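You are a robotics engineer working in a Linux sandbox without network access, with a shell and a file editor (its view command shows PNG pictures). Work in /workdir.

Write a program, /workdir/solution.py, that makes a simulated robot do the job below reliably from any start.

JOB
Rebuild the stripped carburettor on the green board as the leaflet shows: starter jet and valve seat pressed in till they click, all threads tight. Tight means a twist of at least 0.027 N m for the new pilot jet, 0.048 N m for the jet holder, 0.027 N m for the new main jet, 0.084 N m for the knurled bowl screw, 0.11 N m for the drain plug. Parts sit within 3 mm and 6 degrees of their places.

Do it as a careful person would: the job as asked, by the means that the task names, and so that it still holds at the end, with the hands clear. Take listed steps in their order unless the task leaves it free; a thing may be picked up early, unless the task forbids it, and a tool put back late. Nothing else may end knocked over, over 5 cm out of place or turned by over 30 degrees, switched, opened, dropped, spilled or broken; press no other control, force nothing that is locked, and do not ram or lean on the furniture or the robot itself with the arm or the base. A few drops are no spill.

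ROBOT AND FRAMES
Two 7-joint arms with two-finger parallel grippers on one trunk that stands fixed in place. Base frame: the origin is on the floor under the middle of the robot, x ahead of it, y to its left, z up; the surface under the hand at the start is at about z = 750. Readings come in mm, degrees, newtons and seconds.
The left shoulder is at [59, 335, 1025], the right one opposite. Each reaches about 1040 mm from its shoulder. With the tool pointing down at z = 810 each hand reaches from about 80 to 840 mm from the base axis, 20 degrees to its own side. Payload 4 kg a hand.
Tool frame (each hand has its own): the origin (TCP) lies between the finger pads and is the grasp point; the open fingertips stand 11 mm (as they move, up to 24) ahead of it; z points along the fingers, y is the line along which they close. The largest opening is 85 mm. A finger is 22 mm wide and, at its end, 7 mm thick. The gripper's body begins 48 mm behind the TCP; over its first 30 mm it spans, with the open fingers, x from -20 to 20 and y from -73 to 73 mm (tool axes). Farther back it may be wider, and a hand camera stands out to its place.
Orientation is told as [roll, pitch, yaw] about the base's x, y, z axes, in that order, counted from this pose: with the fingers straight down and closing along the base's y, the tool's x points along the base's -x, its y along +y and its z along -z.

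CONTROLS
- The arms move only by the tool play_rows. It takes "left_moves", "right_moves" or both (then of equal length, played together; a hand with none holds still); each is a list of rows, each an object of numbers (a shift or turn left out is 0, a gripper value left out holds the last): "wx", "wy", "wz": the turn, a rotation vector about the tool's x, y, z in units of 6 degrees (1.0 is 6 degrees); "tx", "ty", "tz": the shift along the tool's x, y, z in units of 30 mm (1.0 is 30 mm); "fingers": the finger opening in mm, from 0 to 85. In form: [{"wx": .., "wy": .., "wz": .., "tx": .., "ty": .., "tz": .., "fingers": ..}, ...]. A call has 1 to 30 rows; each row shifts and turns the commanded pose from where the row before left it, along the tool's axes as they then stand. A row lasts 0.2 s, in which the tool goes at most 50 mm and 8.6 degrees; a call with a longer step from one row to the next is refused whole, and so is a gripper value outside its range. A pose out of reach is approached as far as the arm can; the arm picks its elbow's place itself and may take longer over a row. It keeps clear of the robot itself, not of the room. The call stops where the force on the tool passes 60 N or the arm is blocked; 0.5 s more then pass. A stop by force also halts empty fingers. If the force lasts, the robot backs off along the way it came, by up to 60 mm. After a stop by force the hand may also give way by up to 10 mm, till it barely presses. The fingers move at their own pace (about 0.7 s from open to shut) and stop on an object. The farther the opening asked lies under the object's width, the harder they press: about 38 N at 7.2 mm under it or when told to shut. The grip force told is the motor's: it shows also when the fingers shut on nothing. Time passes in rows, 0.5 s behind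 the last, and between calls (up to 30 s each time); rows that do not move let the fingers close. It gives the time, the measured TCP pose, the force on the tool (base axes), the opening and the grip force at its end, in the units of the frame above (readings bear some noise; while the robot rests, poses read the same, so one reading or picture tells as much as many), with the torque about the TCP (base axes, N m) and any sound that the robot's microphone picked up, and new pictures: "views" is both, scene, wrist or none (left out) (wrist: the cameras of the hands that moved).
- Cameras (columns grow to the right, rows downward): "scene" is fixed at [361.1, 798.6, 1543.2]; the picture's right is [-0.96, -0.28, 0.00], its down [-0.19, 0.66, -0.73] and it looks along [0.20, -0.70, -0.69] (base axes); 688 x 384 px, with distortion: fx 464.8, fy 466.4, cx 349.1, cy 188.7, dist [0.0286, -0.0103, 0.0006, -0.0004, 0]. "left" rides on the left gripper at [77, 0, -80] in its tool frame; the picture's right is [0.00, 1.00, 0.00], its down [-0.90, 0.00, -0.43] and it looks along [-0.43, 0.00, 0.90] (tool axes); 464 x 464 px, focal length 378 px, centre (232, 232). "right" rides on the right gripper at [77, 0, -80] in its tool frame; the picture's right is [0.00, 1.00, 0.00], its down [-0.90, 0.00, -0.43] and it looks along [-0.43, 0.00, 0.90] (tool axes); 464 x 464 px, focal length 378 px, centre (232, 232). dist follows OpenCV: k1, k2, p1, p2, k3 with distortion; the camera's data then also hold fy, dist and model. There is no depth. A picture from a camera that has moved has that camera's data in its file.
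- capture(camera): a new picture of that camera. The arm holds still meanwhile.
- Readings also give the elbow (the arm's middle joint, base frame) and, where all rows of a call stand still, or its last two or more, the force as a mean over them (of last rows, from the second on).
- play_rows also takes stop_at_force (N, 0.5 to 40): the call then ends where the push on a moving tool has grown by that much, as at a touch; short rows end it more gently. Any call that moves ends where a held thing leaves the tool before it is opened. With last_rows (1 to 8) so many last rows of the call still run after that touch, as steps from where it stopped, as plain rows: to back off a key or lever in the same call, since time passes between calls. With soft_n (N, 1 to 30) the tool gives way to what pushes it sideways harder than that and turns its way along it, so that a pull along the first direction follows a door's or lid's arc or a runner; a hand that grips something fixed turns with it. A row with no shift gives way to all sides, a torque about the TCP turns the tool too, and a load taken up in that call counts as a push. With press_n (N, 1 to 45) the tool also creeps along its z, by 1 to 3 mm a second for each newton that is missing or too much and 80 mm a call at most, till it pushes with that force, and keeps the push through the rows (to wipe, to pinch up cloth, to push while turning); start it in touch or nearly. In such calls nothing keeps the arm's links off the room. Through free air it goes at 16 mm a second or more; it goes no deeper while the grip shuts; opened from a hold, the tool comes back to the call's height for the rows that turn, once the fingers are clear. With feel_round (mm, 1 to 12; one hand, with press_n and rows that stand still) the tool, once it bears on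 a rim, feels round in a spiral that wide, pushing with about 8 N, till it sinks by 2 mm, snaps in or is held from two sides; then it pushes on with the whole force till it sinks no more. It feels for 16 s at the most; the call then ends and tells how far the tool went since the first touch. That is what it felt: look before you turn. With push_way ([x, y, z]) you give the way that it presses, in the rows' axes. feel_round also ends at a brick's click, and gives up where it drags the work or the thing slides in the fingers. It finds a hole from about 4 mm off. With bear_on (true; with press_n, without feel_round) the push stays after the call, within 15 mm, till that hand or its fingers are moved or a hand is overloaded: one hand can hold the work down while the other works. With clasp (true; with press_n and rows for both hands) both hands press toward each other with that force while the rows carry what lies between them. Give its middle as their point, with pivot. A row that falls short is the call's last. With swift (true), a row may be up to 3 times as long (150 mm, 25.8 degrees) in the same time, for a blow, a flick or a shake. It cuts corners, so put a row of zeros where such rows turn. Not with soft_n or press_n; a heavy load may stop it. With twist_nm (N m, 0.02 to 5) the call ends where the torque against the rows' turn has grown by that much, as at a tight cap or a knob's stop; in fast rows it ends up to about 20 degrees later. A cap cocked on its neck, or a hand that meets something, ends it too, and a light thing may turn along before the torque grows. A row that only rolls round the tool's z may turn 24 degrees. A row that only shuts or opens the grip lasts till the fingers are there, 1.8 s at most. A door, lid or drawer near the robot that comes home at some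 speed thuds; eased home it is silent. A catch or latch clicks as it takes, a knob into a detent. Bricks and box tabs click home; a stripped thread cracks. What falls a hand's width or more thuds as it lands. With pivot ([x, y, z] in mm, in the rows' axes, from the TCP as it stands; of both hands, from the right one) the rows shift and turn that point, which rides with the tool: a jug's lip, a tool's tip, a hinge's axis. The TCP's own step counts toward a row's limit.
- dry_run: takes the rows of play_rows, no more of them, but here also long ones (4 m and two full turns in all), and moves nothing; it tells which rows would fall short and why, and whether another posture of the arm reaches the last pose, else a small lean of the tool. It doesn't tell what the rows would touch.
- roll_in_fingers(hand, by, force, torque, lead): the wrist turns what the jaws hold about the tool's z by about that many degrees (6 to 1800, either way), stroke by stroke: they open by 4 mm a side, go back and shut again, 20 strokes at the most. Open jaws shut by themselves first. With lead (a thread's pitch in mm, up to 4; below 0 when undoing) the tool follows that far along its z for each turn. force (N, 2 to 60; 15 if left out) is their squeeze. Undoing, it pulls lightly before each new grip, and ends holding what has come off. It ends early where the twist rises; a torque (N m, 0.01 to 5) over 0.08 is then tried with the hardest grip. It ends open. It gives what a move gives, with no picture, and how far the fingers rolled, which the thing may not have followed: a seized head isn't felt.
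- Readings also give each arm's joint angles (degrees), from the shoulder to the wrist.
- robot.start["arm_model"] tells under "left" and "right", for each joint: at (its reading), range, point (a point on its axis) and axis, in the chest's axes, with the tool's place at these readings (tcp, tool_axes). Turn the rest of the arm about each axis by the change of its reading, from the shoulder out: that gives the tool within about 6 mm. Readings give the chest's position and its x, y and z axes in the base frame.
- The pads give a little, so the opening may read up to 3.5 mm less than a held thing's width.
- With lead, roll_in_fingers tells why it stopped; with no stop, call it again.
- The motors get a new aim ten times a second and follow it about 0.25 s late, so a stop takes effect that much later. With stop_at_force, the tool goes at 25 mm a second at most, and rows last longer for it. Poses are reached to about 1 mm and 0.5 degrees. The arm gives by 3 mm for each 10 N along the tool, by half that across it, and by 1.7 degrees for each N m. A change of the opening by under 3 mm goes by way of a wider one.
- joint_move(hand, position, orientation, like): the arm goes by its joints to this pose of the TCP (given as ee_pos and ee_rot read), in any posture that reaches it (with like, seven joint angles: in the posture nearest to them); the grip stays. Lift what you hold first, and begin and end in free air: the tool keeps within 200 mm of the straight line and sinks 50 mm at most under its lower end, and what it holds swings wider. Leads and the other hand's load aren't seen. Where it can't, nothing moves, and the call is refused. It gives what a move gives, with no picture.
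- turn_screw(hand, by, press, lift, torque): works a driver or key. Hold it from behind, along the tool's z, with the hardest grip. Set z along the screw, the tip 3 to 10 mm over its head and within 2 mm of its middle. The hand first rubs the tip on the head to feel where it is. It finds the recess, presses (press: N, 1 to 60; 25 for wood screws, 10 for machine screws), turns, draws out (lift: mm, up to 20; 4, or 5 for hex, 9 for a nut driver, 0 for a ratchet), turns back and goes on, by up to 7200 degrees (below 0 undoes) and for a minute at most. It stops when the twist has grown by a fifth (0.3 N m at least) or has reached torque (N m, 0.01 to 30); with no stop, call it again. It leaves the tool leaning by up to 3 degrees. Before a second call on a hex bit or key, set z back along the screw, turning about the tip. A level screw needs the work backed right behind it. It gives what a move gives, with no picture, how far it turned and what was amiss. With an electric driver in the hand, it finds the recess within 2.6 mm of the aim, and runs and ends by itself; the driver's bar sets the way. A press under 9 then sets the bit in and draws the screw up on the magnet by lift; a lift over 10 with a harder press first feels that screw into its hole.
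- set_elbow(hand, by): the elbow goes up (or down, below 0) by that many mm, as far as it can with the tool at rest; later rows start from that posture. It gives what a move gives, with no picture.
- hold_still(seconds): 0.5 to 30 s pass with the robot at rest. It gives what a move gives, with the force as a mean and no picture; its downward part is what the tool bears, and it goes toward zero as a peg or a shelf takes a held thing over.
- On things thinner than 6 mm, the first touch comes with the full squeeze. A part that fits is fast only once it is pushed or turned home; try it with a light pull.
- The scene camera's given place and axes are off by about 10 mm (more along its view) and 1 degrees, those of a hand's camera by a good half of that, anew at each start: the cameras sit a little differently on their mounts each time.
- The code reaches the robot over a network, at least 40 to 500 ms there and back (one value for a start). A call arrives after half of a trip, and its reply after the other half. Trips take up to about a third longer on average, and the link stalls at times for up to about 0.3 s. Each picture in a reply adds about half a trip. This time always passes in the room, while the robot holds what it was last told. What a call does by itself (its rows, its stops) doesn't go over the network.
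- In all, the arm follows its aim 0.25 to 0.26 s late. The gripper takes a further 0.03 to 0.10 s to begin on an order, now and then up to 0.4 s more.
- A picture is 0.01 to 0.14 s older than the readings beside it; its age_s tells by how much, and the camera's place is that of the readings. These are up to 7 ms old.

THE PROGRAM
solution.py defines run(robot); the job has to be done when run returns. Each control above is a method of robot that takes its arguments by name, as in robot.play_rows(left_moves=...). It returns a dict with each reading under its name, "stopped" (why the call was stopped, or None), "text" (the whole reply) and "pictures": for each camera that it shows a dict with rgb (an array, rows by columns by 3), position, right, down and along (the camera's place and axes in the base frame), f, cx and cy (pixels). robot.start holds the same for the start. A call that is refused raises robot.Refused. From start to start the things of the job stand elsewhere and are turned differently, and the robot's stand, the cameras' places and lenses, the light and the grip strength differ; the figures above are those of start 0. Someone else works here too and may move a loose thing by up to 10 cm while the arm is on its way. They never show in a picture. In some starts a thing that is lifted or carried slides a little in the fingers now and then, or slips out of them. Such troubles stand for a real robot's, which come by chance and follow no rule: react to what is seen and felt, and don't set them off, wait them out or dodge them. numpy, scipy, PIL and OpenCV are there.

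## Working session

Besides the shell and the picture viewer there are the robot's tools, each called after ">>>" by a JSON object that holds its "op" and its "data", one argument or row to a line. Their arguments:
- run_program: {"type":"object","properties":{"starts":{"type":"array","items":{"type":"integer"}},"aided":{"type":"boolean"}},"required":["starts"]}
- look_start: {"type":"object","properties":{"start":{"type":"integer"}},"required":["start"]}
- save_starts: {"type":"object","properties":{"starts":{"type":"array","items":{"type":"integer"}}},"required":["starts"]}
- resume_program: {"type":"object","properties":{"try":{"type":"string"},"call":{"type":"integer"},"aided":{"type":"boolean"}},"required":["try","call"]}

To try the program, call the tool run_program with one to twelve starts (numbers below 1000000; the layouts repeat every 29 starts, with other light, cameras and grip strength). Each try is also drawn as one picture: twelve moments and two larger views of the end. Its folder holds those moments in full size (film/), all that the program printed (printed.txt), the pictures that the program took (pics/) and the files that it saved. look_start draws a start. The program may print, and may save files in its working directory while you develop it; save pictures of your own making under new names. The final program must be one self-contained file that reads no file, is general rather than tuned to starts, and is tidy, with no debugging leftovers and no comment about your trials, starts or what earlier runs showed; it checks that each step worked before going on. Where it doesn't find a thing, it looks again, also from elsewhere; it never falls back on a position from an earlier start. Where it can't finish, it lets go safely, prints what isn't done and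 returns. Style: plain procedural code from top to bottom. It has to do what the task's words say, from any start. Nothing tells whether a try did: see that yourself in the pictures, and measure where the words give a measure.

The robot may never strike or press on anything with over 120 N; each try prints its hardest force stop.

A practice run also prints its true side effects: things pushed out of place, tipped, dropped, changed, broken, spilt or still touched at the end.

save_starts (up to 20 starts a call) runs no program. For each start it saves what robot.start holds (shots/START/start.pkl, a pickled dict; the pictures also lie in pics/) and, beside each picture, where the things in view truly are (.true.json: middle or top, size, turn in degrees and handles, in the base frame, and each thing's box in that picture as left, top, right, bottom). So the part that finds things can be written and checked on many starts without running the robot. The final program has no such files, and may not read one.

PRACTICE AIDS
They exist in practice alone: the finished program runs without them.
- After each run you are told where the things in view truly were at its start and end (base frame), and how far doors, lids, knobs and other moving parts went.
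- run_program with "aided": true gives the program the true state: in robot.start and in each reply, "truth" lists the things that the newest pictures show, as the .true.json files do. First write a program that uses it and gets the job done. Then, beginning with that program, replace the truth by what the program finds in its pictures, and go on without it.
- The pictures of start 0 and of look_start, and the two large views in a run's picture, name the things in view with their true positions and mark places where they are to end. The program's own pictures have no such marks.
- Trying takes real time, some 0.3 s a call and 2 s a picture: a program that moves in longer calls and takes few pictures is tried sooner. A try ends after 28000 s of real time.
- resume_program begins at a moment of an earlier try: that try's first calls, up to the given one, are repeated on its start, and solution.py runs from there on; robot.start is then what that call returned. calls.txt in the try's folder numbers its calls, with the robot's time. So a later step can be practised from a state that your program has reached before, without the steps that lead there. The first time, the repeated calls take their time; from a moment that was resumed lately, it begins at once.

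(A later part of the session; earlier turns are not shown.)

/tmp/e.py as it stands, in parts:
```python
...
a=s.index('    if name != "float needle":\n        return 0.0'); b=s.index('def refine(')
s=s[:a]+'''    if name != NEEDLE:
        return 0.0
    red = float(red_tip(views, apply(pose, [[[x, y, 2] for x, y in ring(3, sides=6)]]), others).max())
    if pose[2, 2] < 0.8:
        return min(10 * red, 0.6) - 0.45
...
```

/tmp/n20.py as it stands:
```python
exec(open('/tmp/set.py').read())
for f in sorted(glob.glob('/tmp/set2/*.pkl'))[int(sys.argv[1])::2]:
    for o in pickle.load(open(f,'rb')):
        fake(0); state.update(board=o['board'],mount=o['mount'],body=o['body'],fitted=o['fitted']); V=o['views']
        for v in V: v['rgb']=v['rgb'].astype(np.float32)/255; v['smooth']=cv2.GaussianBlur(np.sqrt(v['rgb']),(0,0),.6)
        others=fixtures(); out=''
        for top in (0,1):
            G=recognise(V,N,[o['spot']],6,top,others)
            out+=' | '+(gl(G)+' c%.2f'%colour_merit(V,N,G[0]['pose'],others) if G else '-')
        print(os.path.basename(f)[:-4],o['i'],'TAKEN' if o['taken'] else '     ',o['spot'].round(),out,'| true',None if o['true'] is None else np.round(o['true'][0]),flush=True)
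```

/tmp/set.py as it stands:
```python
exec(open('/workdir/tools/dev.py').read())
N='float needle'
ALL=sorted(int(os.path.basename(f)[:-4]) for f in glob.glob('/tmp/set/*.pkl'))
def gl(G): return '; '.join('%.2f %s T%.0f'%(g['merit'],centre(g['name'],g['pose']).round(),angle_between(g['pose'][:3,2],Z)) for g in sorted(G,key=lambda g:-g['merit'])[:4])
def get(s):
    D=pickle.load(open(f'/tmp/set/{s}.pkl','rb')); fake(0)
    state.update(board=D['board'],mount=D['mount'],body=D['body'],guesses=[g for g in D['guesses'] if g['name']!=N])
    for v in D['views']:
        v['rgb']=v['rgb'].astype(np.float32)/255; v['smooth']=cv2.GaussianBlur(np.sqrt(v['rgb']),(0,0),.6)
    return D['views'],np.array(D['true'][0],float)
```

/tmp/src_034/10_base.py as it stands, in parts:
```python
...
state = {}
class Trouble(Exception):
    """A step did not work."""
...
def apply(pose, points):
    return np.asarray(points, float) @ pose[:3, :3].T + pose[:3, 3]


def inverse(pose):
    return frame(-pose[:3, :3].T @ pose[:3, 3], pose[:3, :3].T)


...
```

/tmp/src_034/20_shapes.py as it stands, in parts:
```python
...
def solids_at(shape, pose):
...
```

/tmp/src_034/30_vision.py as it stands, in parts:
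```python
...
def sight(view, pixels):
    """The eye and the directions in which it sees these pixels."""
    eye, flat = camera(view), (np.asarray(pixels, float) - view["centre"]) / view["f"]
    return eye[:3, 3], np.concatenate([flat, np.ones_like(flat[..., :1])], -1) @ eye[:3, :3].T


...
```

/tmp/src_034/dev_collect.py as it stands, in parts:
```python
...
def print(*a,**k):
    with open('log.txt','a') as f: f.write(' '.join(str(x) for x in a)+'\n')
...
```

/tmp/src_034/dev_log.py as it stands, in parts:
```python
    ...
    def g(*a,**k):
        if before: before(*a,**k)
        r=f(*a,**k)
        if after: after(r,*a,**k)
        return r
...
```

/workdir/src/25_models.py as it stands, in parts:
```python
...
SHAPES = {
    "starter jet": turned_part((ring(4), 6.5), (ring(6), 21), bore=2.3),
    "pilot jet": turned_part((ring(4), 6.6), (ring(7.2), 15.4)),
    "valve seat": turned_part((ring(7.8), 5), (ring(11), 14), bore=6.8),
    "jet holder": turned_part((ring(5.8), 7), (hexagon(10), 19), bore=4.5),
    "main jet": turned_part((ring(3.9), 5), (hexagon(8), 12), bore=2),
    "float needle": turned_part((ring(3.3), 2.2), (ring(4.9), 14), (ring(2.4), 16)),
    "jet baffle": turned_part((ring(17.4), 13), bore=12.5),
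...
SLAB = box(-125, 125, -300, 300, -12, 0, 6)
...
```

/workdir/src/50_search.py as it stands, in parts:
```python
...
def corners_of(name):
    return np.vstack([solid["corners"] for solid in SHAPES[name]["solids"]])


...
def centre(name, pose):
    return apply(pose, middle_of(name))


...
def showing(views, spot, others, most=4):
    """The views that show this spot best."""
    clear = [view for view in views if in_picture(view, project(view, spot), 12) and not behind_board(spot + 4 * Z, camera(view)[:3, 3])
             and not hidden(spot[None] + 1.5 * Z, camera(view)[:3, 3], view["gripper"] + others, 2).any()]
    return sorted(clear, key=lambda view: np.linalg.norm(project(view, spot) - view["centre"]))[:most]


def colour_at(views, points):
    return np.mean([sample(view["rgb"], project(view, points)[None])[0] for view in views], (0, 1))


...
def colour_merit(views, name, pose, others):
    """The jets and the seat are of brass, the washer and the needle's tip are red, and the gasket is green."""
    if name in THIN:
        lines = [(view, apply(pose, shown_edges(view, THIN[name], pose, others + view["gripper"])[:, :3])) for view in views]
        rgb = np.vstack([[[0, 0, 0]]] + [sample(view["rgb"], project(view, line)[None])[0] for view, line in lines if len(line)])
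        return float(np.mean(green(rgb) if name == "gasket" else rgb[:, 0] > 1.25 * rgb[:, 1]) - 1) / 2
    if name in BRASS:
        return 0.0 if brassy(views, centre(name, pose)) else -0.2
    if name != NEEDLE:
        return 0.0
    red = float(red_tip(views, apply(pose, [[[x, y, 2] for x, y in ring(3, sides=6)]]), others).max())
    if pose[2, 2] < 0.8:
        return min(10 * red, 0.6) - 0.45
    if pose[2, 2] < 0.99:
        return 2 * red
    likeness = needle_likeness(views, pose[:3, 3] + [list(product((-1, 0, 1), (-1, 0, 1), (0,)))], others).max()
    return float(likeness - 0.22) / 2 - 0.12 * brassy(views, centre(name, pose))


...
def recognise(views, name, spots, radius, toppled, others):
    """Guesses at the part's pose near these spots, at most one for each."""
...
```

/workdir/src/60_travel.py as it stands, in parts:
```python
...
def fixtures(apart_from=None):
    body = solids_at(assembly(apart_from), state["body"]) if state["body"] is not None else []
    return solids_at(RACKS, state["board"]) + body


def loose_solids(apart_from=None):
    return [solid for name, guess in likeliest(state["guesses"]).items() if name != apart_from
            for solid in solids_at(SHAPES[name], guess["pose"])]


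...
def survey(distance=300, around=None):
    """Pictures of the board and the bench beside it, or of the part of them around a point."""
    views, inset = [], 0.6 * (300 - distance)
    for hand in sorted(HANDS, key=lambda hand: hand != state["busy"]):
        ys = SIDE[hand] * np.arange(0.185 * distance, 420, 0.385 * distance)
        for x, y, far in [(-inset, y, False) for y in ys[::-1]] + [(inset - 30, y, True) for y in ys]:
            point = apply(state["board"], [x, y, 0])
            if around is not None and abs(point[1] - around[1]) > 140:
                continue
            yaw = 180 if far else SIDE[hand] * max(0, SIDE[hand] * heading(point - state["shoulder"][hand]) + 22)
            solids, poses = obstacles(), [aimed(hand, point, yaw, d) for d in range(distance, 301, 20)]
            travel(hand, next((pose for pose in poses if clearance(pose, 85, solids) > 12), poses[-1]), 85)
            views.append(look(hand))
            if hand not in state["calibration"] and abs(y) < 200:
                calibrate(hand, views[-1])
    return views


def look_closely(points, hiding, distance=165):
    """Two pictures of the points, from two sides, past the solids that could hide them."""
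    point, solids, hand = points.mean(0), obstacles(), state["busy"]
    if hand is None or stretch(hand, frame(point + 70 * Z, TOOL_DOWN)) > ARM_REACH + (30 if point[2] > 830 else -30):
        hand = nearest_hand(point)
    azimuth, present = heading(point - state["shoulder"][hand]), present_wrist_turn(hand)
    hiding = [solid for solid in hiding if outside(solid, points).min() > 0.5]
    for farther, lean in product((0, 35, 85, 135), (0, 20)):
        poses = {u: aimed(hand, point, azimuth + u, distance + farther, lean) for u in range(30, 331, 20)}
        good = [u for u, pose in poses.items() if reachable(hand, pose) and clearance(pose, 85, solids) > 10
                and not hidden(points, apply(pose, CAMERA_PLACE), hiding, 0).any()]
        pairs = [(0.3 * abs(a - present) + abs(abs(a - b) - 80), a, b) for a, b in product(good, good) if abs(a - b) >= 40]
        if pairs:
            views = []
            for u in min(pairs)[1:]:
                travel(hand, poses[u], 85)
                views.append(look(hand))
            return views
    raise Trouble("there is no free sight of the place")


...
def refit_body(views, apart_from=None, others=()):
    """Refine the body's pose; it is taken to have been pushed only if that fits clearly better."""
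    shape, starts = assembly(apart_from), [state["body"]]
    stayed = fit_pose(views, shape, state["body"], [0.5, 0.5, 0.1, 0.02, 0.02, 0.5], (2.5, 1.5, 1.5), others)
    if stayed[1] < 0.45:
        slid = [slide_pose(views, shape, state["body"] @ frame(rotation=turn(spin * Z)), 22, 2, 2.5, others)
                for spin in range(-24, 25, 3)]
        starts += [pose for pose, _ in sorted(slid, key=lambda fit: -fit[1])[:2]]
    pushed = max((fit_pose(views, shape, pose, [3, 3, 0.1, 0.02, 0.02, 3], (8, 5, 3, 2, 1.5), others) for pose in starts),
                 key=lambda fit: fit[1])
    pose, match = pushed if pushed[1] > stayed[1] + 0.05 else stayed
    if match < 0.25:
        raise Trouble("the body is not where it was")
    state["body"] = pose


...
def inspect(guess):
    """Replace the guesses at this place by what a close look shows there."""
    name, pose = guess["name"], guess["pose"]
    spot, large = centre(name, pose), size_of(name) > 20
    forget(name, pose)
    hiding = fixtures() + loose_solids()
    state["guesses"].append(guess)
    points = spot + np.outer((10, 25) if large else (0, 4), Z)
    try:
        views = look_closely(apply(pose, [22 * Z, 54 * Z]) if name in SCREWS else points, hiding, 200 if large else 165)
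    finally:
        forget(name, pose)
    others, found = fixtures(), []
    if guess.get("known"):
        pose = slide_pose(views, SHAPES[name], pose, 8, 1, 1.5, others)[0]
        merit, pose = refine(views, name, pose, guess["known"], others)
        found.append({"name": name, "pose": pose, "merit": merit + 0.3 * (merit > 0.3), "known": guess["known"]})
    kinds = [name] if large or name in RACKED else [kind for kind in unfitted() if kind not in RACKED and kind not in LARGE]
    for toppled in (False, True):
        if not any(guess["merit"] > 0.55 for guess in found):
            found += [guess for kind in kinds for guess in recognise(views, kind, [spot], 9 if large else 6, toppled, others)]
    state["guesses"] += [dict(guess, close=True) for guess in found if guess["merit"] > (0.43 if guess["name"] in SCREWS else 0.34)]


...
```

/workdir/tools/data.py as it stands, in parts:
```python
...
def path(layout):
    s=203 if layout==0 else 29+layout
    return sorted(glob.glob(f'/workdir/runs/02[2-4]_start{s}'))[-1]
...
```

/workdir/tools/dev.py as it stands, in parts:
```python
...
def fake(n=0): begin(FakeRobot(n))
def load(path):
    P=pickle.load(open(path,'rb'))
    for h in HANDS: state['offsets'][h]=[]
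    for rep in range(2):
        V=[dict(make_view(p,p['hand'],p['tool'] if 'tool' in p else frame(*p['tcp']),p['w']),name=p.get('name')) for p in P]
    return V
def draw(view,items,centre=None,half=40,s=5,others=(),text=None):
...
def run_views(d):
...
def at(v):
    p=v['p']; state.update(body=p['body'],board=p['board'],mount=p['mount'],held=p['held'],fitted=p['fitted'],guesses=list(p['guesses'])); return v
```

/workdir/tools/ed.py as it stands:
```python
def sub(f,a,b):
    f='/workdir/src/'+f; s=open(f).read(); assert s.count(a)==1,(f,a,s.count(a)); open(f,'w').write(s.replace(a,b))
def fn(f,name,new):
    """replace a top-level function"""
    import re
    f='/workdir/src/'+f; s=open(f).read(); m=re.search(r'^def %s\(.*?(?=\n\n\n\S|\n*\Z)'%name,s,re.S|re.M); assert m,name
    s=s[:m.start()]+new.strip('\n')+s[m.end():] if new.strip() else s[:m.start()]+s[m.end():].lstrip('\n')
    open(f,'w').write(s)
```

```bash
cd /workdir && export OMP_NUM_THREADS=1 OPENBLAS_NUM_THREADS=1 && sed -i "s/None if o\['true'\] is None else np.round(o\['true'\]\[0\])/str(o['true'])[:40]/" /tmp/n20.py && (timeout 570 python3 /tmp/n20.py 0 > /tmp/o0.txt 2>&1 & timeout 570 python3 /tmp/n20.py 1 > /tmp/o1.txt 2>&1; wait); sort -n /tmp/o0.txt /tmp/o1.txt | cut -c1-170
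```

```text
232 50 TAKEN [661. 151. 770.]  | 0.67 [661. 151. 770.] T0 c0.13 | - | true (array([661., 151., 770.]), 0, -109.0)
239 107 TAKEN [447. 323. 758.]  | 0.29 [447. 323. 758.] T0 c-0.08 | - | true (array([447., 323., 758.]), 0, 119.0)
239 55       [ 710. -350.  752.]  | 0.27 [ 708. -347.  758.] T0 c0.02 | - | true (array([447., 323., 758.]), 0, 119.0)
239 57       [ 730. -361.  758.]  | - | - | true (array([447., 323., 758.]), 0, 119.0)
239 59       [715.   1. 770.]  | - | - | true (array([447., 323., 758.]), 0, 119.0)
239 61       [ 715. -120.  764.]  | - | - | true (array([447., 323., 758.]), 0, 119.0)
239 81       [ 717. -113.  770.]  | - | - | true (array([447., 323., 758.]), 0, 119.0)
239 83       [ 710. -350.  752.]  | - | - | true (array([447., 323., 758.]), 0, 119.0)
239 85       [ 446. -146.  758.]  | - | - | true (array([447., 323., 758.]), 0, 119.0)
319 59 TAKEN [661. 151. 770.]  | 0.74 [662. 151. 770.] T0 c0.13 | - | true (array([661., 151., 770.]), 0, -109.0)
320 101       [ 463. -133.  757.]  | - | 0.47 [ 461. -137.  757.] T17 c0.06 | true (array([ 461., -137.,  758.]), 21, 79.0)
320 105       [ 461. -138.  757.]  | - | 0.57 [ 461. -138.  757.] T20 c0.12 | true (array([ 461., -137.,  758.]), 21, 79.0)
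320 109 TAKEN [ 462. -138.  757.]  | 0.27 [ 459. -137.  758.] T0 c-0.03 | 0.55 [ 461. -138.  758.] T19 c0.12 | true (array([ 461., -137.,  758.]), 21, 79.0)
320 113 TAKEN [485.  20. 770.]  | 0.57 [485.  20. 770.] T0 c0.07 | - | true (array([484.,  20., 770.]), 0, 139.0)
320 57       [ 710. -449.  752.]  | - | - | true (array([ 462., -139.,  758.]), 0, 104.0)
320 59 TAKEN [ 461. -139.  758.]  | 0.47 [ 462. -139.  758.] T0 c0.03 | 0.35 [ 462. -139.  758.] T3 c0.02 | true (array([ 462., -139.,  758.]), 0, 104.0)
320 65       [721. 310. 758.]  | - | - | true (array([ 461., -137.,  758.]), 21, 79.0)
320 67       [742. 104. 758.]  | - | - | true (array([ 461., -137.,  758.]), 21, 79.0)
320 69       [ 738. -213.  752.]  | - | - | true (array([ 461., -137.,  758.]), 21, 79.0)
320 71       [ 730. -461.  758.]  | - | - | true (array([ 461., -137.,  758.]), 21, 79.0)
320 73       [737. 122. 758.]  | - | - | true (array([ 461., -137.,  758.]), 21, 79.0)
320 91       [ 460. -137.  758.]  | - | - | true (array([ 461., -137.,  758.]), 21, 79.0)
320 93       [ 712. -451.  750.]  | - | - | true (array([ 461., -137.,  758.]), 21, 79.0)
320 95       [725. 310. 751.]  | - | - | true (array([ 461., -137.,  758.]), 21, 79.0)
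320 97       [729. 104. 758.]  | - | - | true (array([ 461., -137.,  758.]), 21, 79.0)
324 77       [459. 127. 758.]  | 0.66 [459. 127. 758.] T0 c0.09 | 0.61 [459. 127. 757.] T2 c0.03 | true (array([459., 127., 758.]), 0, -116.0)
324 80 TAKEN [459. 127. 758.]  | 0.54 [459. 127. 758.] T0 c0.08 | 0.47 [459. 127. 758.] T4 c0.02 | true (array([459., 127., 758.]), 0, -116.0)
332 75 TAKEN [584. 238. 770.]  | 0.64 [584. 237. 770.] T0 c0.11 | - | true (array([583., 238., 770.]), 0, 44.0)
333 112       [396. -24. 752.]  | - | 0.52 [397. -24. 752.] T90 c0.15 | true (array([397., -23., 752.]), 90, -147.0)
333 116       [397. -23. 752.]  | - | 0.42 [396. -24. 752.] T90 c0.15 | true (array([397., -23., 752.]), 90, -147.0)
333 120 TAKEN [398. -22. 752.]  | - | 0.42 [396. -24. 753.] T90 c0.15 | true (array([397., -23., 752.]), 90, -147.0)
333 124 TAKEN [436.  20. 763.]  | - | 0.54 [436.  20. 764.] T91 c0.15 | true (array([436.,  20., 764.]), 90, 120.0)
333 128 TAKEN [433.  21. 770.]  | 0.69 [435.  22. 770.] T0 c0.13 | - | true (array([435.,  22., 770.]), 0, -150.0)
333 84       [410.  -9. 757.]  | - | - | true (array([397., -23., 752.]), 90, -147.0)
333 86       [ 662. -451.  750.]  | - | - | true (array([397., -23., 752.]), 90, -147.0)
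333 88       [445. -27. 763.]  | - | - | true (array([397., -23., 752.]), 90, -147.0)
333 90       [675. 311. 752.]  | - | - | true (array([397., -23., 752.]), 90, -147.0)
333 92       [ 657. -447.  758.]  | - | - | true (array([397., -23., 752.]), 90, -147.0)
333 94       [380. -22. 758.]  | - | - | true (array([397., -23., 752.]), 90, -147.0)
334 72 TAKEN [772.  90. 770.]  | 0.61 [772.  90. 770.] T0 c0.09 | - | true (array([772.,  90., 770.]), 0, 71.0)
338 70 TAKEN [563. 186. 770.]  | 0.61 [562. 186. 770.] T0 c0.12 | - | true (array([562., 186., 770.]), 0, -52.0)
347 109 TAKEN [513. -78. 770.]  | 0.69 [513. -78. 770.] T0 c0.11 | - | true (array([513., -78., 770.]), 0, 31.0)
349 39 TAKEN [ 462. -139.  758.]  | 0.47 [ 462. -139.  758.] T0 c0.00 | 0.43 [ 463. -139.  757.] T10 c0.00 | true (array([ 462., -139.,  758.]), 0, 104.0)
349 43 TAKEN [ 484. -145.  770.]  | 0.70 [ 484. -145.  770.] T0 c0.12 | - | true (array([ 484., -145.,  770.]), 0, 179.0)
349 49       [720. 311. 758.]  | - | - | true (array([545., -90., 770.]), 0, -157.0)
349 51       [ 707. -447.  758.]  | - | - | true (array([545., -90., 770.]), 0, -157.0)
349 53       [ 730. -460.  758.]  | - | - | true (array([545., -90., 770.]), 0, -157.0)
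349 55       [ 736. -464.  752.]  | - | - | true (array([545., -90., 770.]), 0, -157.0)
349 63 TAKEN [544. -90. 770.]  | 0.68 [545. -90. 770.] T0 c0.11 | - | true (array([545., -90., 770.]), 0, -157.0)
372 114       [668. 360. 758.]  | - | - | true (array([609., -71., 770.]), 0, 32.0)
372 134       [ 656. -398.  758.]  | 0.27 [ 657. -397.  758.] T0 c0.02 | - | true (array([609., -71., 770.]), 0, 32.0)
372 136       [ 679. -412.  758.]  | - | - | true (array([609., -71., 770.]), 0, 32.0)
372 138       [685. 155. 758.]  | - | - | true (array([609., -71., 770.]), 0, 32.0)
372 140       [378.   6. 758.]  | - | - | true (array([609., -71., 770.]), 0, 32.0)
372 162       [668. 360. 758.]  | - | - | true (array([609., -71., 770.]), 0, 32.0)
372 182       [ 656. -398.  758.]  | 0.27 [ 657. -397.  758.] T0 c0.01 | - | true (array([609., -71., 770.]), 0, 32.0)
372 184       [687. 172. 758.]  | - | - | true (array([609., -71., 770.]), 0, 32.0)
372 186       [692. 155. 758.]  | - | - | true (array([609., -71., 770.]), 0, 32.0)
372 188       [ 679. -412.  758.]  | - | - | true (array([609., -71., 770.]), 0, 32.0)
372 190       [ 456. -335.  758.]  | - | - | true (array([609., -71., 770.]), 0, 32.0)
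372 212       [666. 172. 758.]  | - | - | true (array([609., -71., 770.]), 0, 32.0)
372 66       [ 680. -411.  758.]  | - | - | true (array([609., -71., 770.]), 0, 32.0)
372 84       [674. 361. 752.]  | - | - | true (array([609., -71., 770.]), 0, 32.0)
372 86       [ 656. -398.  758.]  | 0.27 [ 657. -397.  758.] T0 c0.01 | - | true (array([609., -71., 770.]), 0, 32.0)
372 88       [ 680. -412.  758.]  | - | - | true (array([609., -71., 770.]), 0, 32.0)
372 90       [ 456. -335.  758.]  | - | - | true (array([609., -71., 770.]), 0, 32.0)
372 92       [378. -62. 758.]  | - | - | true (array([609., -71., 770.]), 0, 32.0)
435 55 TAKEN [662. 151. 770.]  | 0.62 [661. 150. 770.] T0 c0.11 | - | true None
436 57 TAKEN [ 462. -139.  758.]  | 0.57 [ 462. -139.  758.] T0 c0.04 | 0.53 [ 462. -139.  758.] T1 c0.04 | true None
436 61 TAKEN [486.  20. 770.]  | 0.73 [487.  21. 770.] T0 c0.11 | - | true None
437 60 TAKEN [572.  -9. 770.]  | 0.60 [573.  -9. 770.] T0 c0.09 | - | true None
438 66 TAKEN [495.  49. 758.]  | 0.70 [495.  49. 758.] T0 c0.09 | - | true None
439 63 TAKEN [708. 142. 770.]  | 0.66 [708. 141. 770.] T0 c0.12 | - | true None
440 100 TAKEN [ 706. -298.  758.]  | - | - | true None
440 104 TAKEN [484. -55. 769.]  | 0.67 [483. -55. 770.] T0 c0.11 | - | true None
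440 57 TAKEN [459. 127. 758.]  | 0.55 [459. 127. 758.] T0 c0.06 | 0.55 [459. 127. 757.] T2 c0.03 | true None
440 62       [738.  72. 752.]  | - | - | true None
440 64       [ 706. -298.  758.]  | - | - | true None
440 66       [736. -64. 752.]  | - | - | true None
440 68       [632.  -2. 773.]  | - | - | true None
440 70       [738.   1. 758.]  | - | - | true None
440 72       [ 730. -312.  758.]  | - | - | true None
440 90       [462. 135. 752.]  | - | 0.53 [461. 136. 752.] T90 c0.15 | true None
440 92       [729.  55. 758.]  | - | - | true None
440 94 TAKEN [736. -64. 752.]  | - | - | true None
440 98       [485. -55. 764.]  | - | 0.49 [488. -53. 764.] T92 c0.15 | true None
441 113 TAKEN [757. 138. 764.]  | - | 0.49 [756. 138. 764.] T91 c0.15 | true None
441 118       [ 757. -398.  758.]  | - | - | true None
441 120       [771. 361. 758.]  | - | - | true None
441 122       [779. -45. 758.]  | - | - | true None
441 124       [ 765. -171.  770.]  | - | - | true None
441 142       [756. 136. 764.]  | - | 0.51 [756. 136. 765.] T89 c0.15 | true None
441 144 TAKEN [775. 360. 752.]  | 0.28 [780. 360. 758.] T0 c0.03 | - | true None
441 149       [ 757. -398.  758.]  | 0.26 [ 757. -397.  758.] T0 c0.02 | - | true None
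441 151       [781. -45. 753.]  | - | 0.28 [776. -43. 758.] T24 c0.02 | true None
441 153       [780. -11. 757.]  | - | - | true None
441 171       [783. -45. 753.]  | - | - | true None
441 173       [784. 155. 758.]  | - | - | true None
441 175       [ 780. -412.  758.]  | - | - | true None
441 177       [ 757. -398.  758.]  | - | - | true None
441 199       [787. -29. 752.]  | - | - | true None
441 201       [757. 134. 765.]  | - | 0.49 [756. 133. 764.] T90 c0.15 | true None
441 203       [766. 305. 758.]  | - | - | true None
441 205       [783. -46. 758.]  | - | - | true None
441 207       [783. -14. 758.]  | - | - | true None
441 227       [771. 360. 758.]  | - | - | true None
441 229       [783. -45. 753.]  | - | - | true None
441 231       [ 757. -398.  758.]  | - | - | true None
441 233       [792. 155. 758.]  | - | - | true None
441 255       [789. -46. 753.]  | - | - | true None
441 257       [766. 304. 758.]  | - | - | true None
441 259       [779. 178. 752.]  | - | - | true None
441 261 TAKEN [756. 134. 765.]  | - | 0.44 [757. 134. 765.] T89 c0.15 | true None
441 266       [782. 155. 758.]  | - | - | true None
441 268       [ 783. -168.  758.]  | - | - | true None
441 270       [780. 161. 753.]  | - | - | true None
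441 288       [772. 361. 758.]  | - | - | true None
441 290       [ 755. -382.  794.]  | - | - | true None
441 292       [766. 133. 752.]  | - | - | true None
441 294       [780. -45. 758.]  | - | - | true None
441 296       [ 780. -412.  758.]  | - | - | true None
441 318       [773. 361. 752.]  | - | - | true None
441 320       [781. -13. 758.]  | - | - | true None
441 322       [789. -45. 758.]  | - | - | true None
441 324       [779. 176. 752.]  | - | - | true None
441 326       [787. -28. 752.]  | - | - | true None
441 346       [771. 361. 758.]  | - | - | true None
441 348       [779. -46. 758.]  | - | - | true None
441 350 TAKEN [756. 133. 764.]  | - | 0.46 [756. 134. 764.] T91 c0.15 | true None
441 55 TAKEN [566. 316. 758.]  | 0.57 [565. 317. 758.] T0 c0.05 | - | true None
441 75 TAKEN [564. 317. 758.]  | 0.58 [564. 317. 758.] T0 c0.07 | 0.33 [564. 314. 758.] T22 c0.00 | true None
441 85       [ 780. -412.  758.]  | - | - | true None
441 95       [590. -23. 873.]  | - | - | true None
442 66 TAKEN [447. 322. 758.]  | 0.64 [447. 323. 758.] T0 c0.12 | - | true None
443 62 TAKEN [696.  98. 770.]  | 0.70 [696.  98. 770.] T0 c0.14 | - | true None
444 71 TAKEN [503.   6. 758.]  | 0.48 [503.   6. 758.] T0 c0.09 | 0.37 [504.   6. 758.] T10 c0.04 | true None
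445 58 TAKEN [564. 346. 770.]  | 0.77 [565. 346. 770.] T0 c0.14 | 0.36 [564. 345. 758.] T11 c0.00 | true None
446 75 TAKEN [620. 266. 770.]  | 0.61 [619. 267. 770.] T0 c0.12 | - | true None
447 55 TAKEN [530.   4. 770.]  | 0.77 [530.   4. 770.] T0 c0.12 | - | true None
448 89 TAKEN [585. 238. 770.]  | 0.59 [584. 238. 770.] T0 c0.10 | - | true None
449 101       [ 679. -461.  758.]  | - | - | true None
449 123       [ 666. -240.  758.]  | - | - | true None
449 143       [ 657. -448.  758.]  | - | - | true None
449 145       [379.  43. 758.]  | - | - | true None
449 147       [686. 122. 758.]  | - | - | true None
449 149       [673. 310. 752.]  | - | - | true None
449 173       [ 666. -246.  764.]  | - | - | true None
449 175       [560. 165. 776.]  | - | - | true None
449 193       [ 657. -448.  758.]  | - | - | true None
449 195       [381.  41. 758.]  | - | - | true None
449 197       [687. 122. 758.]  | - | - | true None
449 199       [ 679. -461.  758.]  | - | - | true None
449 201       [ 456. -385.  758.]  | - | - | true None
449 203       [670. 310. 758.]  | - | - | true None
449 225       [666. 310. 758.]  | - | - | true None
449 245       [ 657. -447.  758.]  | - | - | true None
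449 247       [670. 311. 758.]  | - | - | true None
449 249       [687. 121. 758.]  | - | - | true None
449 251       [380.  41. 758.]  | - | - | true None
449 253       [ 679. -460.  758.]  | - | - | true None
449 255       [ 676. -217.  758.]  | - | - | true None
449 277       [ 562. -262.  779.]  | - | 0.27 [ 557. -262.  774.] T89 c0.07 | true None
449 279       [ 666. -239.  758.]  | - | - | true None
449 281       [667. 311. 758.]  | - | - | true None
449 283       [ 606. -137.  782.]  | - | - | true None
449 303       [ 657. -448.  758.]  | - | - | true None
449 305       [380.  40. 758.]  | - | - | true None
449 307       [674. 310. 752.]  | - | - | true None
449 309       [686. 121. 758.]  | - | - | true None
449 311       [ 679. -460.  758.]  | - | - | true None
449 313       [ 456. -384.  758.]  | - | - | true None
449 335       [672. 311. 753.]  | - | - | true None
449 339       [ 666. -246.  764.]  | - | - | true None
449 357       [ 656. -448.  758.]  | - | - | true None
449 359       [380.  40. 758.]  | - | - | true None
449 361       [670. 311. 758.]  | - | - | true None
449 363       [379. -23. 758.]  | - | - | true None
449 365       [ 676. -217.  758.]  | - | - | true None
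449 367       [687. 121. 758.]  | - | - | true None
449 369       [ 679. -460.  758.]  | - | - | true None
449 391       [ 666. -240.  758.]  | - | - | true None
449 393       [ 666. -246.  764.]  | - | - | true None
449 395       [ 494. -276.  774.]  | - | - | true None
449 415       [ 657. -448.  758.]  | - | - | true None
449 417       [674. 311. 752.]  | - | - | true None
449 419       [686. 122. 758.]  | - | - | true None
449 421       [380.  41. 758.]  | - | - | true None
449 423       [379. -23. 758.]  | - | - | true None
449 445       [671. 311. 753.]  | - | - | true None
449 449       [ 666. -246.  764.]  | - | - | true None
449 451       [ 560. -268.  804.]  | - | - | true None
449 469       [380.  41. 758.]  | - | - | true None
449 471       [ 656. -448.  758.]  | - | - | true None
449 473       [ 679. -460.  758.]  | - | - | true None
449 475       [ 456. -385.  758.]  | - | - | true None
449 477       [379. -23. 758.]  | - | - | true None
449 499       [ 666. -243.  770.]  | - | - | true None
449 501       [ 562. -262.  779.]  | - | - | true None
449 503       [667. 311. 758.]  | - | - | true None
449 63       [ 656. -448.  758.]  | - | - | true None
449 65       [669. 310. 758.]  | - | - | true None
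449 67       [686. 121. 758.]  | - | - | true None
449 69       [367.  41. 758.]  | - | - | true None
449 71       [ 679. -461.  758.]  | - | - | true None
449 73       [ 456. -385.  758.]  | - | - | true None
449 91       [380.  42. 758.]  | - | - | true None
449 93       [ 657. -448.  758.]  | - | - | true None
449 95       [ 674. -212.  770.]  | - | - | true None
449 97       [670. 310. 758.]  | - | - | true None
449 99       [687. 121. 758.]  | - | - | true None
450 70 TAKEN [773.  90. 770.]  | 0.58 [772.  90. 770.] T0 c0.09 | - | true None
450 74 TAKEN [586.  45. 770.]  | 0.59 [586.  45. 770.] T0 c0.05 | - | true None
451 57 TAKEN [426.  -4. 770.]  | 0.65 [426.  -4. 770.] T0 c0.09 | - | true None
452 64 TAKEN [723. 281. 770.]  | 0.62 [722. 281. 770.] T0 c0.15 | - | true None
453 61       [ 706. -347.  758.]  | - | - | true None
453 65       [ 708. -349.  758.]  | - | - | true None
453 69       [ 709. -348.  730.]  | - | - | true None
453 73       [ 710. -345.  689.]  | - | - | true None
453 75       [718. 407. 706.]  | - | - | true None
453 79       [ 707. -349.  758.]  | - | - | true None
453 83       [ 707. -349.  758.]  | - | - | true None
453 87       [ 709. -346.  697.]  | - | - | true None
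453 91       [ 708. -355.  817.]  | - | - | true None
454 64 TAKEN [563. 187. 770.]  | 0.63 [564. 187. 770.] T0 c0.07 | - | true None
```

```bash
cd /workdir && export OMP_NUM_THREADS=1 OPENBLAS_NUM_THREADS=1 && cat > /tmp/n21.py <<'EOF'
exec(open('/tmp/set.py').read())
def brass(views,spot):
    red,_,blue=colour_at(views,spot+np.array(list(product((-1.5,0,1.5),repeat=3))))+0.02
    return float((red-blue)/(red+blue))
out=[]
for f in sorted(glob.glob('/tmp/set2/*.pkl')):
    for o in pickle.load(open(f,'rb')):
        if not o['taken']: continue
        fake(0); state.update(board=o['board'],mount=o['mount'],body=o['body'],fitted=o['fitted']); V=o['views']
        for v in V: v['rgb']=v['rgb'].astype(np.float32)/255; v['smooth']=cv2.GaussianBlur(np.sqrt(v['rgb']),(0,0),.6)
        others=fixtures(); G=recognise(V,N,[o['spot']],6,0,others)
        if G:
            out.append('%s#%d %.2f br %.2f'%(os.path.basename(f)[:-4],o['i'],G[0]['merit'],brass(V,centre(N,G[0]['pose']))))
            if f.endswith('239.pkl'): cv2.imwrite('/tmp/a.png',np.hstack([draw(v,[],centre=o['spot'],half=40) for v in V]+[draw(v,[(SHAPES[N],G[0]['pose'])],half=40) for v in V]))
print('; '.join(out))
D={int(os.path.basename(f)[1:-3]):pickle.load(open(f,'rb')) for f in glob.glob('/tmp/set/f*.pk')}
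print(sorted((round((o['m']+o['ag'])/2+(o['lmax']-.22)/2,2),round(o['br'],2),round(o['rival'],2),s) for s,O in D.items() for o in O if not o['true'] and o['br']>.1)[-15:])
EOF
python3 /tmp/n21.py
```

```text
232#50 0.67 br 0.03; 239#107 0.29 br 0.13; 319#59 0.74 br -0.02; 320#59 0.47 br 0.03; 320#109 0.27 br 0.10; 320#113 0.57 br 0.06; 324#80 0.54 br -0.02; 332#75 0.64 br 0.06; 333#128 0.69 br -0.01; 334#72 0.61 br -0.06; 338#70 0.61 br 0.07; 347#109 0.69 br -0.01; 349#39 0.47 br -0.02; 349#43 0.70 br -0.04; 349#63 0.68 br -0.04; 435#55 0.62 br 0.00; 436#57 0.57 br 0.03; 436#61 0.73 br 0.02; 437#60 0.60 br 0.04; 438#66 0.70 br 0.10; 439#63 0.66 br 0.01; 440#57 0.55 br 0.02; 440#104 0.67 br -0.00; 441#55 0.57 br 0.02; 441#75 0.58 br 0.01; 441#144 0.28 br 0.03; 442#66 0.64 br 0.04; 443#62 0.70 br 0.02; 444#71 0.48 br 0.08; 445#58 0.77 br 0.02; 446#75 0.61 br 0.02; 447#55 0.77 br -0.05; 448#89 0.59 br 0.03; 450#70 0.58 br 0.02; 450#74 0.59 br -0.00; 451#57 0.65 br -0.06; 452#64 0.62 br 0.04; 454#64 0.63 br 0.06
[(0.28, 0.14, 0, 337), (0.28, 0.16, 0, 317), (0.3, 0.11, 0, 436), (0.3, 0.11, 0, 446), (0.31, 0.11, 0, 445), (0.31, 0.12, 0, 337), (0.31, 0.42, 0.61, 444), (0.32, 0.1, 0, 239), (0.32, 0.37, 0.4, 444), (0.34, 0.13, 0, 294), (0.38, 0.38, 0.51, 328), (0.38, 0.38, 0.51, 452), (0.4, 0.3, 0.47, 446), (0.4, 0.37, 0.48, 302), (0.42, 0.41, 0.37, 438)]
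```

View /tmp/a.png

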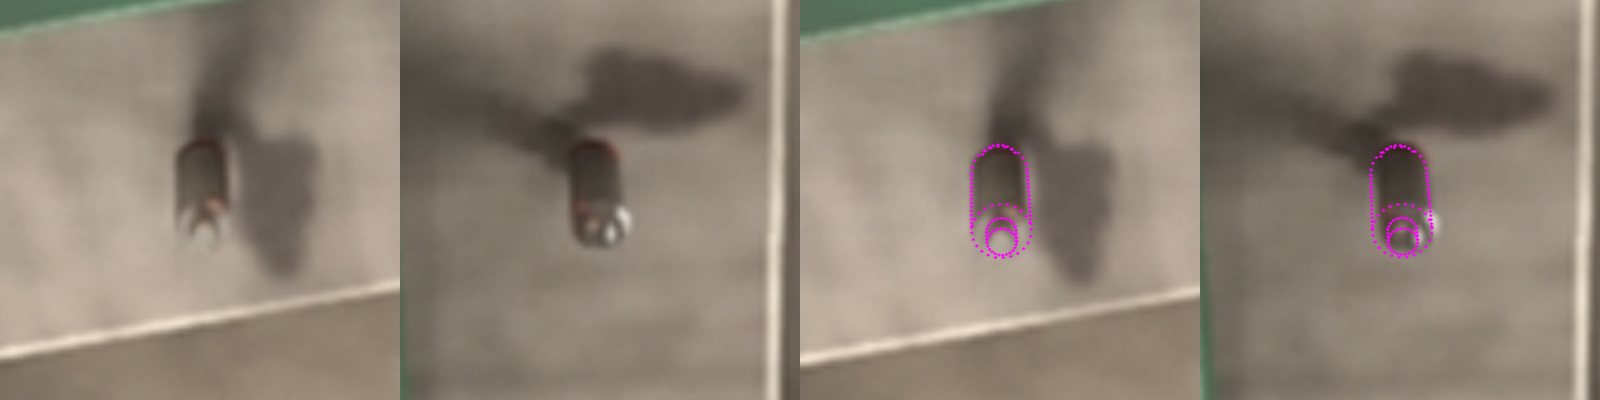

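```bash
cd /workdir && export OMP_NUM_THREADS=1 OPENBLAS_NUM_THREADS=1 && python3 - <<'EOF'
exec(open('/workdir/tools/ed.py').read())
fn('50_search.py','brassy','''
def brassy(views, spot, least=0.1):
    red, _, blue = colour_at(views, spot + np.array(list(product((-1.5, 0, 1.5), repeat=3)))) + 0.02
    return (red - blue) / (red + blue) > least
''')
sub('50_search.py','0.12 * brassy(views, centre(name, pose))','0.15 * brassy(views, centre(name, pose), 0.23)')
for f in ('25_models.py','70_plan.py','80_handle.py'):
    s=open('/workdir/src/'+f).read()
    if f!='25_models.py': s=s.replace('"float needle"','NEEDLE')
    open('/workdir/src/'+f,'w').write(s)
EOF
grep -n '"float needle"\|"intake collar"\|NEEDLE' src/[0-9]*.py; cat src/20_shapes.py | sed -n 95,158p; cat /tmp/q.py; cat /tmp/mc.py
```

```text
src/25_models.py:36:    "float needle": turned_part((ring(3.3), 2.2), (ring(4.9), 14), (ring(2.4), 16)),
src/25_models.py:52:    "intake collar": joined(prism(ring(49.5, sides=36), -7, 7), mark(ring(37, sides=36), 7),
src/25_models.py:70:    "intake collar": frame((-69, -245, 25), turn(90 * Z) @ LYING)}
src/25_models.py:77:NEEDLE, COLLAR = "float needle", "intake collar"
src/25_models.py:93:    "float needle": ((-15, 0), 19.3, 16, 16.3, 10.1),
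src/25_models.py:106:    "jet holder": (10, 14 * Z, 0), "main jet": (8, 6.3 * Z, 0), "float needle": (4.9, 9 * Z, 2.2),
src/50_search.py:263:    if name != NEEDLE:
src/50_search.py:277:    hiding = others + solids_at(SLAB, state["board"]) * (name == NEEDLE)
src/50_search.py:293:    for near, slid in sorted(tries, key=lambda t: -t[1][0][1])[:None if name == NEEDLE else 6]:
src/50_search.py:294:        best = slid[:1 if len(spots) > 30 and name != NEEDLE else 4]
src/50_search.py:329:        if name == NEEDLE:
src/70_plan.py:57:    leans = (0,) if name in (*BRASS, "drain plug") else (0, -10, 10) if name == NEEDLE else (0, -10, 10, -20, 20)
src/70_plan.py:137:    lowest = held if name in (*PRESSED, *THREADS, NEEDLE) else held + 3.2
src/80_handle.py:235:    names = [NEEDLE if NEEDLE in fitted else "valve seat"] * ("twin float" not in fitted) + ["starter jet"]
src/80_handle.py:397:    search(views, [name for name in (*SIGHTING, NEEDLE) if name not in RACKED], fixtures() + loose_solids())
    edges[:, :3] = apply(pose, edges[:, :3])
    edges[:, 3:12] = (edges[:, 3:12].reshape(-1, 3) @ pose[:3, :3].T).reshape(-1, 9)
    return {"edges": edges, "solids": solids_at(shape, pose)}


def near_line(solids, start, end, distance):
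    """Those solids that may come within this distance of the line."""
    balls, way = np.array([solid["ball"] for solid in solids]).reshape(-1, 4), end - start
    along = np.clip((balls[:, :3] - start) @ way / (way @ way + 1e-9), 0, 1)
    apart = np.linalg.norm(balls[:, :3] - start - along[:, None] * way, axis=1) - balls[:, 3]
    return [solids[i] for i in np.nonzero(apart < distance)[0]]


def outside(solid, points):
    """How far the points lie outside the solid, at the least; below 0 they are in it."""
    return (np.asarray(points) @ solid["planes"][:, :3].T - solid["planes"][:, 3]).max(-1)


def hidden(points, eye, solids, margin=-0.2):
    """Which points have a solid between themselves and the eye."""
    result = np.zeros(len(points), bool)
    if not len(points) or not solids:
        return result
    middle = points.mean(0)
    for solid in near_line(solids, middle, eye, np.linalg.norm(points - middle, axis=1).max() + abs(margin)):
        normals, offsets = solid["planes"][:, :3], solid["planes"][:, 3:] + margin
        beyond = normals @ points.T - offsets
        rate = (normals @ eye)[:, None] - offsets - beyond + 1e-9
        crossing = -beyond / rate
        result |= np.where(rate < 0, crossing, 0).max(0).clip(0) < np.where(rate > 0, crossing, 1).min(0).clip(None, 1)
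    return result


def finger_blocks(gap):
    """The fingers and their links in the tool frame, at this opening: x, y and z ranges."""
    tip, half = fingertip(gap), gap / 2
    return [block for s in (-1, 1) for block in (
        (-11, 11, s * half, s * (half + 7), tip - 38, tip),
        (-8, 8, s * half, s * (half + 10.5), tip - 12, tip - 5.5),
        (-8, 8, s * half, s * (half + 13), tip - 40, tip - 11),
        (-19.5, 19.5, s * half, s * (half + 16), -50, tip - 38),
        (-14, 14, s * half, s * (half * 0.75 + 42), -50, tip - 44))]


def block_solid(x0, x1, y0, y1, z0, z1):
    low, high = np.array([x0, min(y0, y1), z0], float), np.array([x1, max(y0, y1), z1], float)
    corners = np.array([[x, y, z] for x in (x0, x1) for y in (y0, y1) for z in (z0, z1)], float)
    return convex(np.r_[np.c_[np.eye(3), high], np.c_[-np.eye(3), -low]], corners)


def blocks(*ranges):
    """Boxes that only hide and obstruct."""
    return {"edges": np.zeros((0, 14)), "solids": [block_solid(*r) for r in ranges]}


Z_TO_X = frame(rotation=turn(90 * Y))
FINGER_STRIP = placed(mark(rectangle(0, 34.35, -2.63, 2.63), 0.0, spacing=1.0), Z_TO_X)


def turned_part(*sections, bore=0.0):
    """A part made of (outline, top) sections stacked from its foot, with a hole in its top."""
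    tops = [0.0] + [top for _, top in sections]
    pieces = [prism(outline, z0, z1, 0.8) for (outline, z1), z0 in zip(sections, tops)]
    return joined(*pieces, *([mark(ring(bore), tops[-1], spacing=0.8)] if bore else []))
exec(open('/tmp/p.py').read().split("if __name__")[0])
def do(n,g,r):
    g['pose']=r['target']
    if -.9<g['pose'][2,2]<-.3: g['pose']=resting(n,turn(heading(g['pose'][:3,2])*Z)@turn(90*Y),g['pose'][:3,3],762)
    else: g['pose']=resting(n,g['pose'][:3,:3],centre(n,g['pose']),grounded(centre(n,g['pose']))[2])
    return '[%s%.0f %.0f>%.0f]'%(r['hand'][0].upper(),r['cost'],angle_between(r['pick'][:3,2],-Z),angle_between((r['target']@inverse(r['grip']))[:3,2],-Z))
for l in eval(sys.argv[1]):
    T=setup(l); out=[]; t0=time.time()
    if not workable(state['body'],4) or crowded(state['body']):
        way,bl=plan_body_move()
        if way is None: out.append('NO-BODY-MOVE')
        else:
            for n in bl:
                g=likeliest(state['guesses'])[n]; r=plan_relay(n,g['pose'],way); out.append('clear '+n+(do(n,g,r) if r else 'FAILED'))
            g=way[-1]
            out.append('move %s %.0f (%.0fs)'%(g[:2,3]-state['body'][:2,3],wrap(yaw_of(g)-yaw_of(state['body'])),time.time()-t0)); state['body']=g
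    for n in PLACES:
        g=likeliest(state['guesses']).get(n); s=''
        for k in range(4):
            p=plan_fitting(n,g['pose'])
            if p: break
            r=plan_relay(n,g['pose'])
            if not r: break
            s+=do(n,g,r)
        if s or not p or p['cost']>7: out.append('%s:%s%s'%(n.replace('float ','').replace('jet ','')[:3],s,'%s%.1f'%(p['hand'][0],p['cost']) if p else '-----'))
        state['guesses']=[x for x in state['guesses'] if x['name']!=n]; state['fitted'][n]=home(n)
    print(l,' '.join(out),'%.0fs'%(time.time()-t0),flush=True)
# Monte Carlo: a part is dropped somewhere; is there a way on?
exec(open('/tmp/q.py').read().split("for l in eval")[0])
rng=np.random.default_rng(int(sys.argv[2])); names=list(PLACES); bad=0; tot=0
for l in eval(sys.argv[1]):
    T=setup(l)
    if not workable(state['body'],4) or crowded(state['body']):
        way,bl=plan_body_move()
        for n in bl:
            g=likeliest(state['guesses'])[n]; do(n,g,plan_relay(n,g['pose'],way))
        state['body']=way[-1]
    for n in PLACES:
        g=likeliest(state['guesses']).get(n)
        if n not in (*LARGE,*THIN) and rng.random()<.5:
            for _ in range(100):
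                s=rng.uniform(0,1); spot=centre(n,g['pose'])*(1-s)+s*state['body'][:3,3]+rng.normal(0,25,3); spot[2]=790
                R=turn(rng.uniform(0,360)*Z)@(lying(n) if (n in SCREWS or rng.random()<.6) and n!=COLLAR else np.eye(3))
                fl=floors_near(spot,1,solids_at(STAND,state['body'])); p=resting(n,R,spot,fl[-1])
                if min(separation(so,obstacles(n)) for so in solids_at(SHAPES[n],shifted(p,.6*Z)))>.3: break
            g['pose']=p; s=''; t0=time.time()
            for k in range(6):
                q=plan_fitting(n,g['pose'])
                if q: break
                r=plan_relay(n,g['pose'])
                if not r: break
                s+=do(n,g,r)+('P%.0f'%r['gap'] if r['gap']!=open_width(n) else '')
            tot+=1; bad+=not q
            (not q or 'P' in s) and print(l,n,'T%.0f'%angle_between(p[:3,2],Z),s,'ok' if q else 'NO WAY at body %s board %s'%(apply(inverse(state['body']),centre(n,p)).round(),apply(inverse(state['board']),centre(n,p)).round()),'%.0fs'%(time.time()-t0),flush=True)
        state['guesses']=[x for x in state['guesses'] if x['name']!=n]; state['fitted'][n]=home(n)
print(bad,tot)
```

```bash
cd /workdir && export OMP_NUM_THREADS=1 OPENBLAS_NUM_THREADS=1 && python3 - <<'EOF'
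exec(open('/workdir/tools/ed.py').read())
sub('60_travel.py','''    hiding = fixtures() + loose_solids()
    state''','''    hiding = fixtures() + loose_solids() + solids_at(SLAB, state["board"])
    state''')
sub('60_travel.py','''    others, found = fixtures(), []
    if guess.get("known"):''','''    others, found = fixtures(), []
    if views and guess.get("known"):''')
sub('60_travel.py','''            return views
    raise Trouble("there is no free sight of the place")''','''            return views
    return []''')
sub('60_travel.py','''past the solids that could hide them."""''','''past the solids that could hide them; none if there is no free sight."""''')
sub('60_travel.py','''raise Trouble("the body is not where it was")''','''raise Trouble("the body is not seen where it was")''')
EOF
cat /tmp/p.py; W=220 ./lg 333 | grep -n -i "needle" | head -50; W=220 ./lg 449 | grep -i "TAKE\|carr\|PRINT" | head -30
```

```text
exec(open('/workdir/tools/data.py').read())
import pickle
def setup(l):
    V,S,T=calibrated(l); G,Bp=pickle.load(open(f'/tmp/F{l}.pkl','rb'))
    state['body']=Bp; state['guesses']=[]
    for n in [n for n in SIGHTING if n not in RACKED]:
        t=T[n]; c=np.array(t['centre'],float)
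        R=sorted([g for g in G if g['name']==n and np.linalg.norm(centre(n,g['pose'])-c)<5],key=lambda g:-g['merit'])
        if R and t['tilt']>3: p=R[0]['pose']
        elif R and R[0]['pose'][2,2]>.99: p=R[0]['pose']
        else: p=resting(n,np.eye(3),c,762 if t['foot_top_z'][0]>756 else 750)
        state['guesses'].append(dict(name=n,pose=p,merit=1))
    for n,p in RACKED.items(): state['guesses'].append(dict(name=n,pose=state['board']@p,merit=1))
    return T
if __name__=='__main__':
  for l in eval(sys.argv[1]):
    T=setup(l); out=[]; t0=time.time()
    for n in PLACES:
        g=likeliest(state['guesses']).get(n)
        p=plan_fitting(n,g['pose']) if g else None
        out.append('%s:%s'%(n.replace('float ','').replace('jet ','')[:3],'%s%.1f'%(p['hand'][0],p['cost']) if p else '-----'))
        state['guesses']=[x for x in state['guesses'] if x['name']!=n]; state['fitted'][n]=home(n)
    print(l,' '.join(out),'%.0fs'%(time.time()-t0),flush=True)
27: 188.3 inspect #33 pilot jet -> pilot jet 0.68 [458. -8.1 769.8]; float needle 0.30 [459.7 -7.2 770.] | true (([458., -8., 769.]), 0, 141.0)
77: 858.1 inspect #84 float needle -> | true (([397., -23., 752.]), 90, -147.0)
78: 866.8 inspect #86 float needle -> | true (([397., -23., 752.]), 90, -147.0)
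79: 874.8 inspect #88 float needle -> | true (([397., -23., 752.]), 90, -147.0)
80: 885.9 inspect #90 float needle -> | true (([397., -23., 752.]), 90, -147.0)
81: 897.4 inspect #92 float needle -> | true (([397., -23., 752.]), 90, -147.0)
82: 903.6 inspect #94 float needle -> | true (([397., -23., 752.]), 90, -147.0)
84: 945.5 search #110 float needle 0.34 [396.3 -23.6 751.9] T84
85: 963.0 inspect #112 float needle -> float needle 0.47 [397.1 -23.2 751.5] T91 | true (([397., -23., 752.]), 90, -147.0)
86: 963.0 PRINT Trouble with the float needle: there is no way to get at the float needle.
88: 996.0 inspect #116 float needle -> float needle 0.35 [398.2 -22.4 752.1] T88 | true (([397., -23., 752.]), 90, -147.0)
89: 996.0 PRINT Trouble with the float needle: there is no way to get at the float needle.
91:1026.6 inspect #120 float needle -> float needle 0.50 [397. -23.3 752.2] T92 | true (([397., -23., 752.]), 90, -147.0)
92:1043.2 TAKE float needle left hover 0.57 cost 10.2 lean 2 u 170 grip [-2.6 0. 22.9] -> relay [442.1 24.1 765.5]
96:1067.4 inspect #124 float needle -> float needle 0.47 [436. 20.3 763.9] T89 | true (([436., 20., 764.]), 90, 120.0)
97:1075.7 TAKE float needle left hover 0.48 cost 8.4 lean 59 u 106 grip [3.7 0. 34.] -> relay [435.2 20.1 763.]
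101:1102.0 inspect #128 float needle -> float needle 0.63 [434.6 21.7 769.8] | true (([435., 22., 770.]), 0, -150.0)
102:1108.3 TAKE float needle left hover 0.66 cost 5.7 lean 0 u 55 grip [-2.2 0. 33.4] 
110:1135.1 seen #133 float needle merit 0.55 miss [-0. -0.2 0.8] tilt 0.2 yaw 4 true miss [-0.1 -0.2 1.8] T0
114:1157.9 pressed float needle 12 True (([-13.1, -1.9, 25.9]), ([0.7, -0.2, 11.7]))
 49.9 carry body [0. 0. 0.] -45
 101.8 carried [-0.6 0.7 -0.1] 0.4
 122.6 TAKE starter jet left hover 0.67 cost 4.5 lean 0 u 176 grip [0. 0. 38.9] -> relay [435.1 140.4 763.]
 151.1 TAKE starter jet left hover 0.48 cost 2.5 lean 0 u 88 grip [-6. 0. 36.4] 
 208.7 TAKE pilot jet right hover 0.64 cost 2.8 lean 0 u 276 grip [6. 0. 32.9] 
 474.0 TAKE valve seat right hover 0.76 cost 5.8 lean 0 u 200 grip [-6. 0. 33.9] 
 526.7 TAKE jet holder right hover 0.77 cost 2.0 lean 0 u 120 grip [0. 0. 38.4] 
 666.5 TAKE main jet right hover 0.70 cost 2.3 lean 0 u 239 grip [0. 0. 30.7] 
1072.6 PRINT Trouble with the float needle: it was not found.
1240.8 PRINT Trouble with the float needle: there is no free sight of the place.
1527.7 PRINT Trouble with the float needle: it was not found.
1786.6 PRINT Trouble with the float needle: it was not found.
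2005.8 PRINT Trouble with the float needle: there is no free sight of the place.
2275.7 PRINT Trouble with the float needle: it was not found.
2487.9 PRINT Trouble with the float needle: there is no free sight of the place.
2731.4 PRINT Trouble with the float needle: it was not found.
2745.1 PRINT Not fitted: float needle, jet baffle, twin float, gasket, float bowl, first screw, second screw, copper washer, drain plug, intake collar.
```

```bash
cd /workdir && export OMP_NUM_THREADS=1 OPENBLAS_NUM_THREADS=1 && cat > /tmp/n22.py <<'EOF'
exec(open('/tmp/set.py').read())
for s,a,b,c in [(449,74,89,[405,-12,752]),(333,111,112,[397,-23,752]),(440,89,90,[461,135,752])]:
    V=run_views(s); vs=V[a:b+1]; at(V[b+1]); state['guesses']=[g for g in state['guesses'] if g['name']!=N]
    G=recognise(vs,N,[np.array(c,float)],5,True,fixtures())
    p=G[0]['pose']; loc=inverse(state['board'])@p
    print(s,gl(G),'board-local centre',centre(N,loc),'axis',loc[:3,2],'corner x max',apply(loc,corners_of(N))[:,0].max())
    near=showing(vs,centre(N,p),[]); cv2.imwrite(f'/tmp/a{s}.png',np.hstack([draw(v,[(SHAPES[N],p)]*k,centre=centre(N,p),half=30,s=5) for v in near[:2] for k in (0,1)]))
cv2.imwrite('/tmp/a.png',np.vstack([cv2.imread(f'/tmp/a{s}.png') for s in (449,333,440)]))
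EOF
python3 /tmp/n22.py
```

```text
449 0.40 [410. -15. 752.] T90 board-local centre [-130.36   24.91   -9.61] axis [ 0.66 -0.75 -0.  ] corner x max -124.15362452827988
333 0.53 [397. -24. 752.] T91 board-local centre [-142.92   16.28   -9.72] axis [ 0.58 -0.82 -0.01] corner x max -137.3278144539135
440 0.36 [461. 136. 752.] T90 board-local centre [-129.09   25.56   -9.61] axis [ 0.13  0.99 -0.  ] corner x max -125.86174054678257
```

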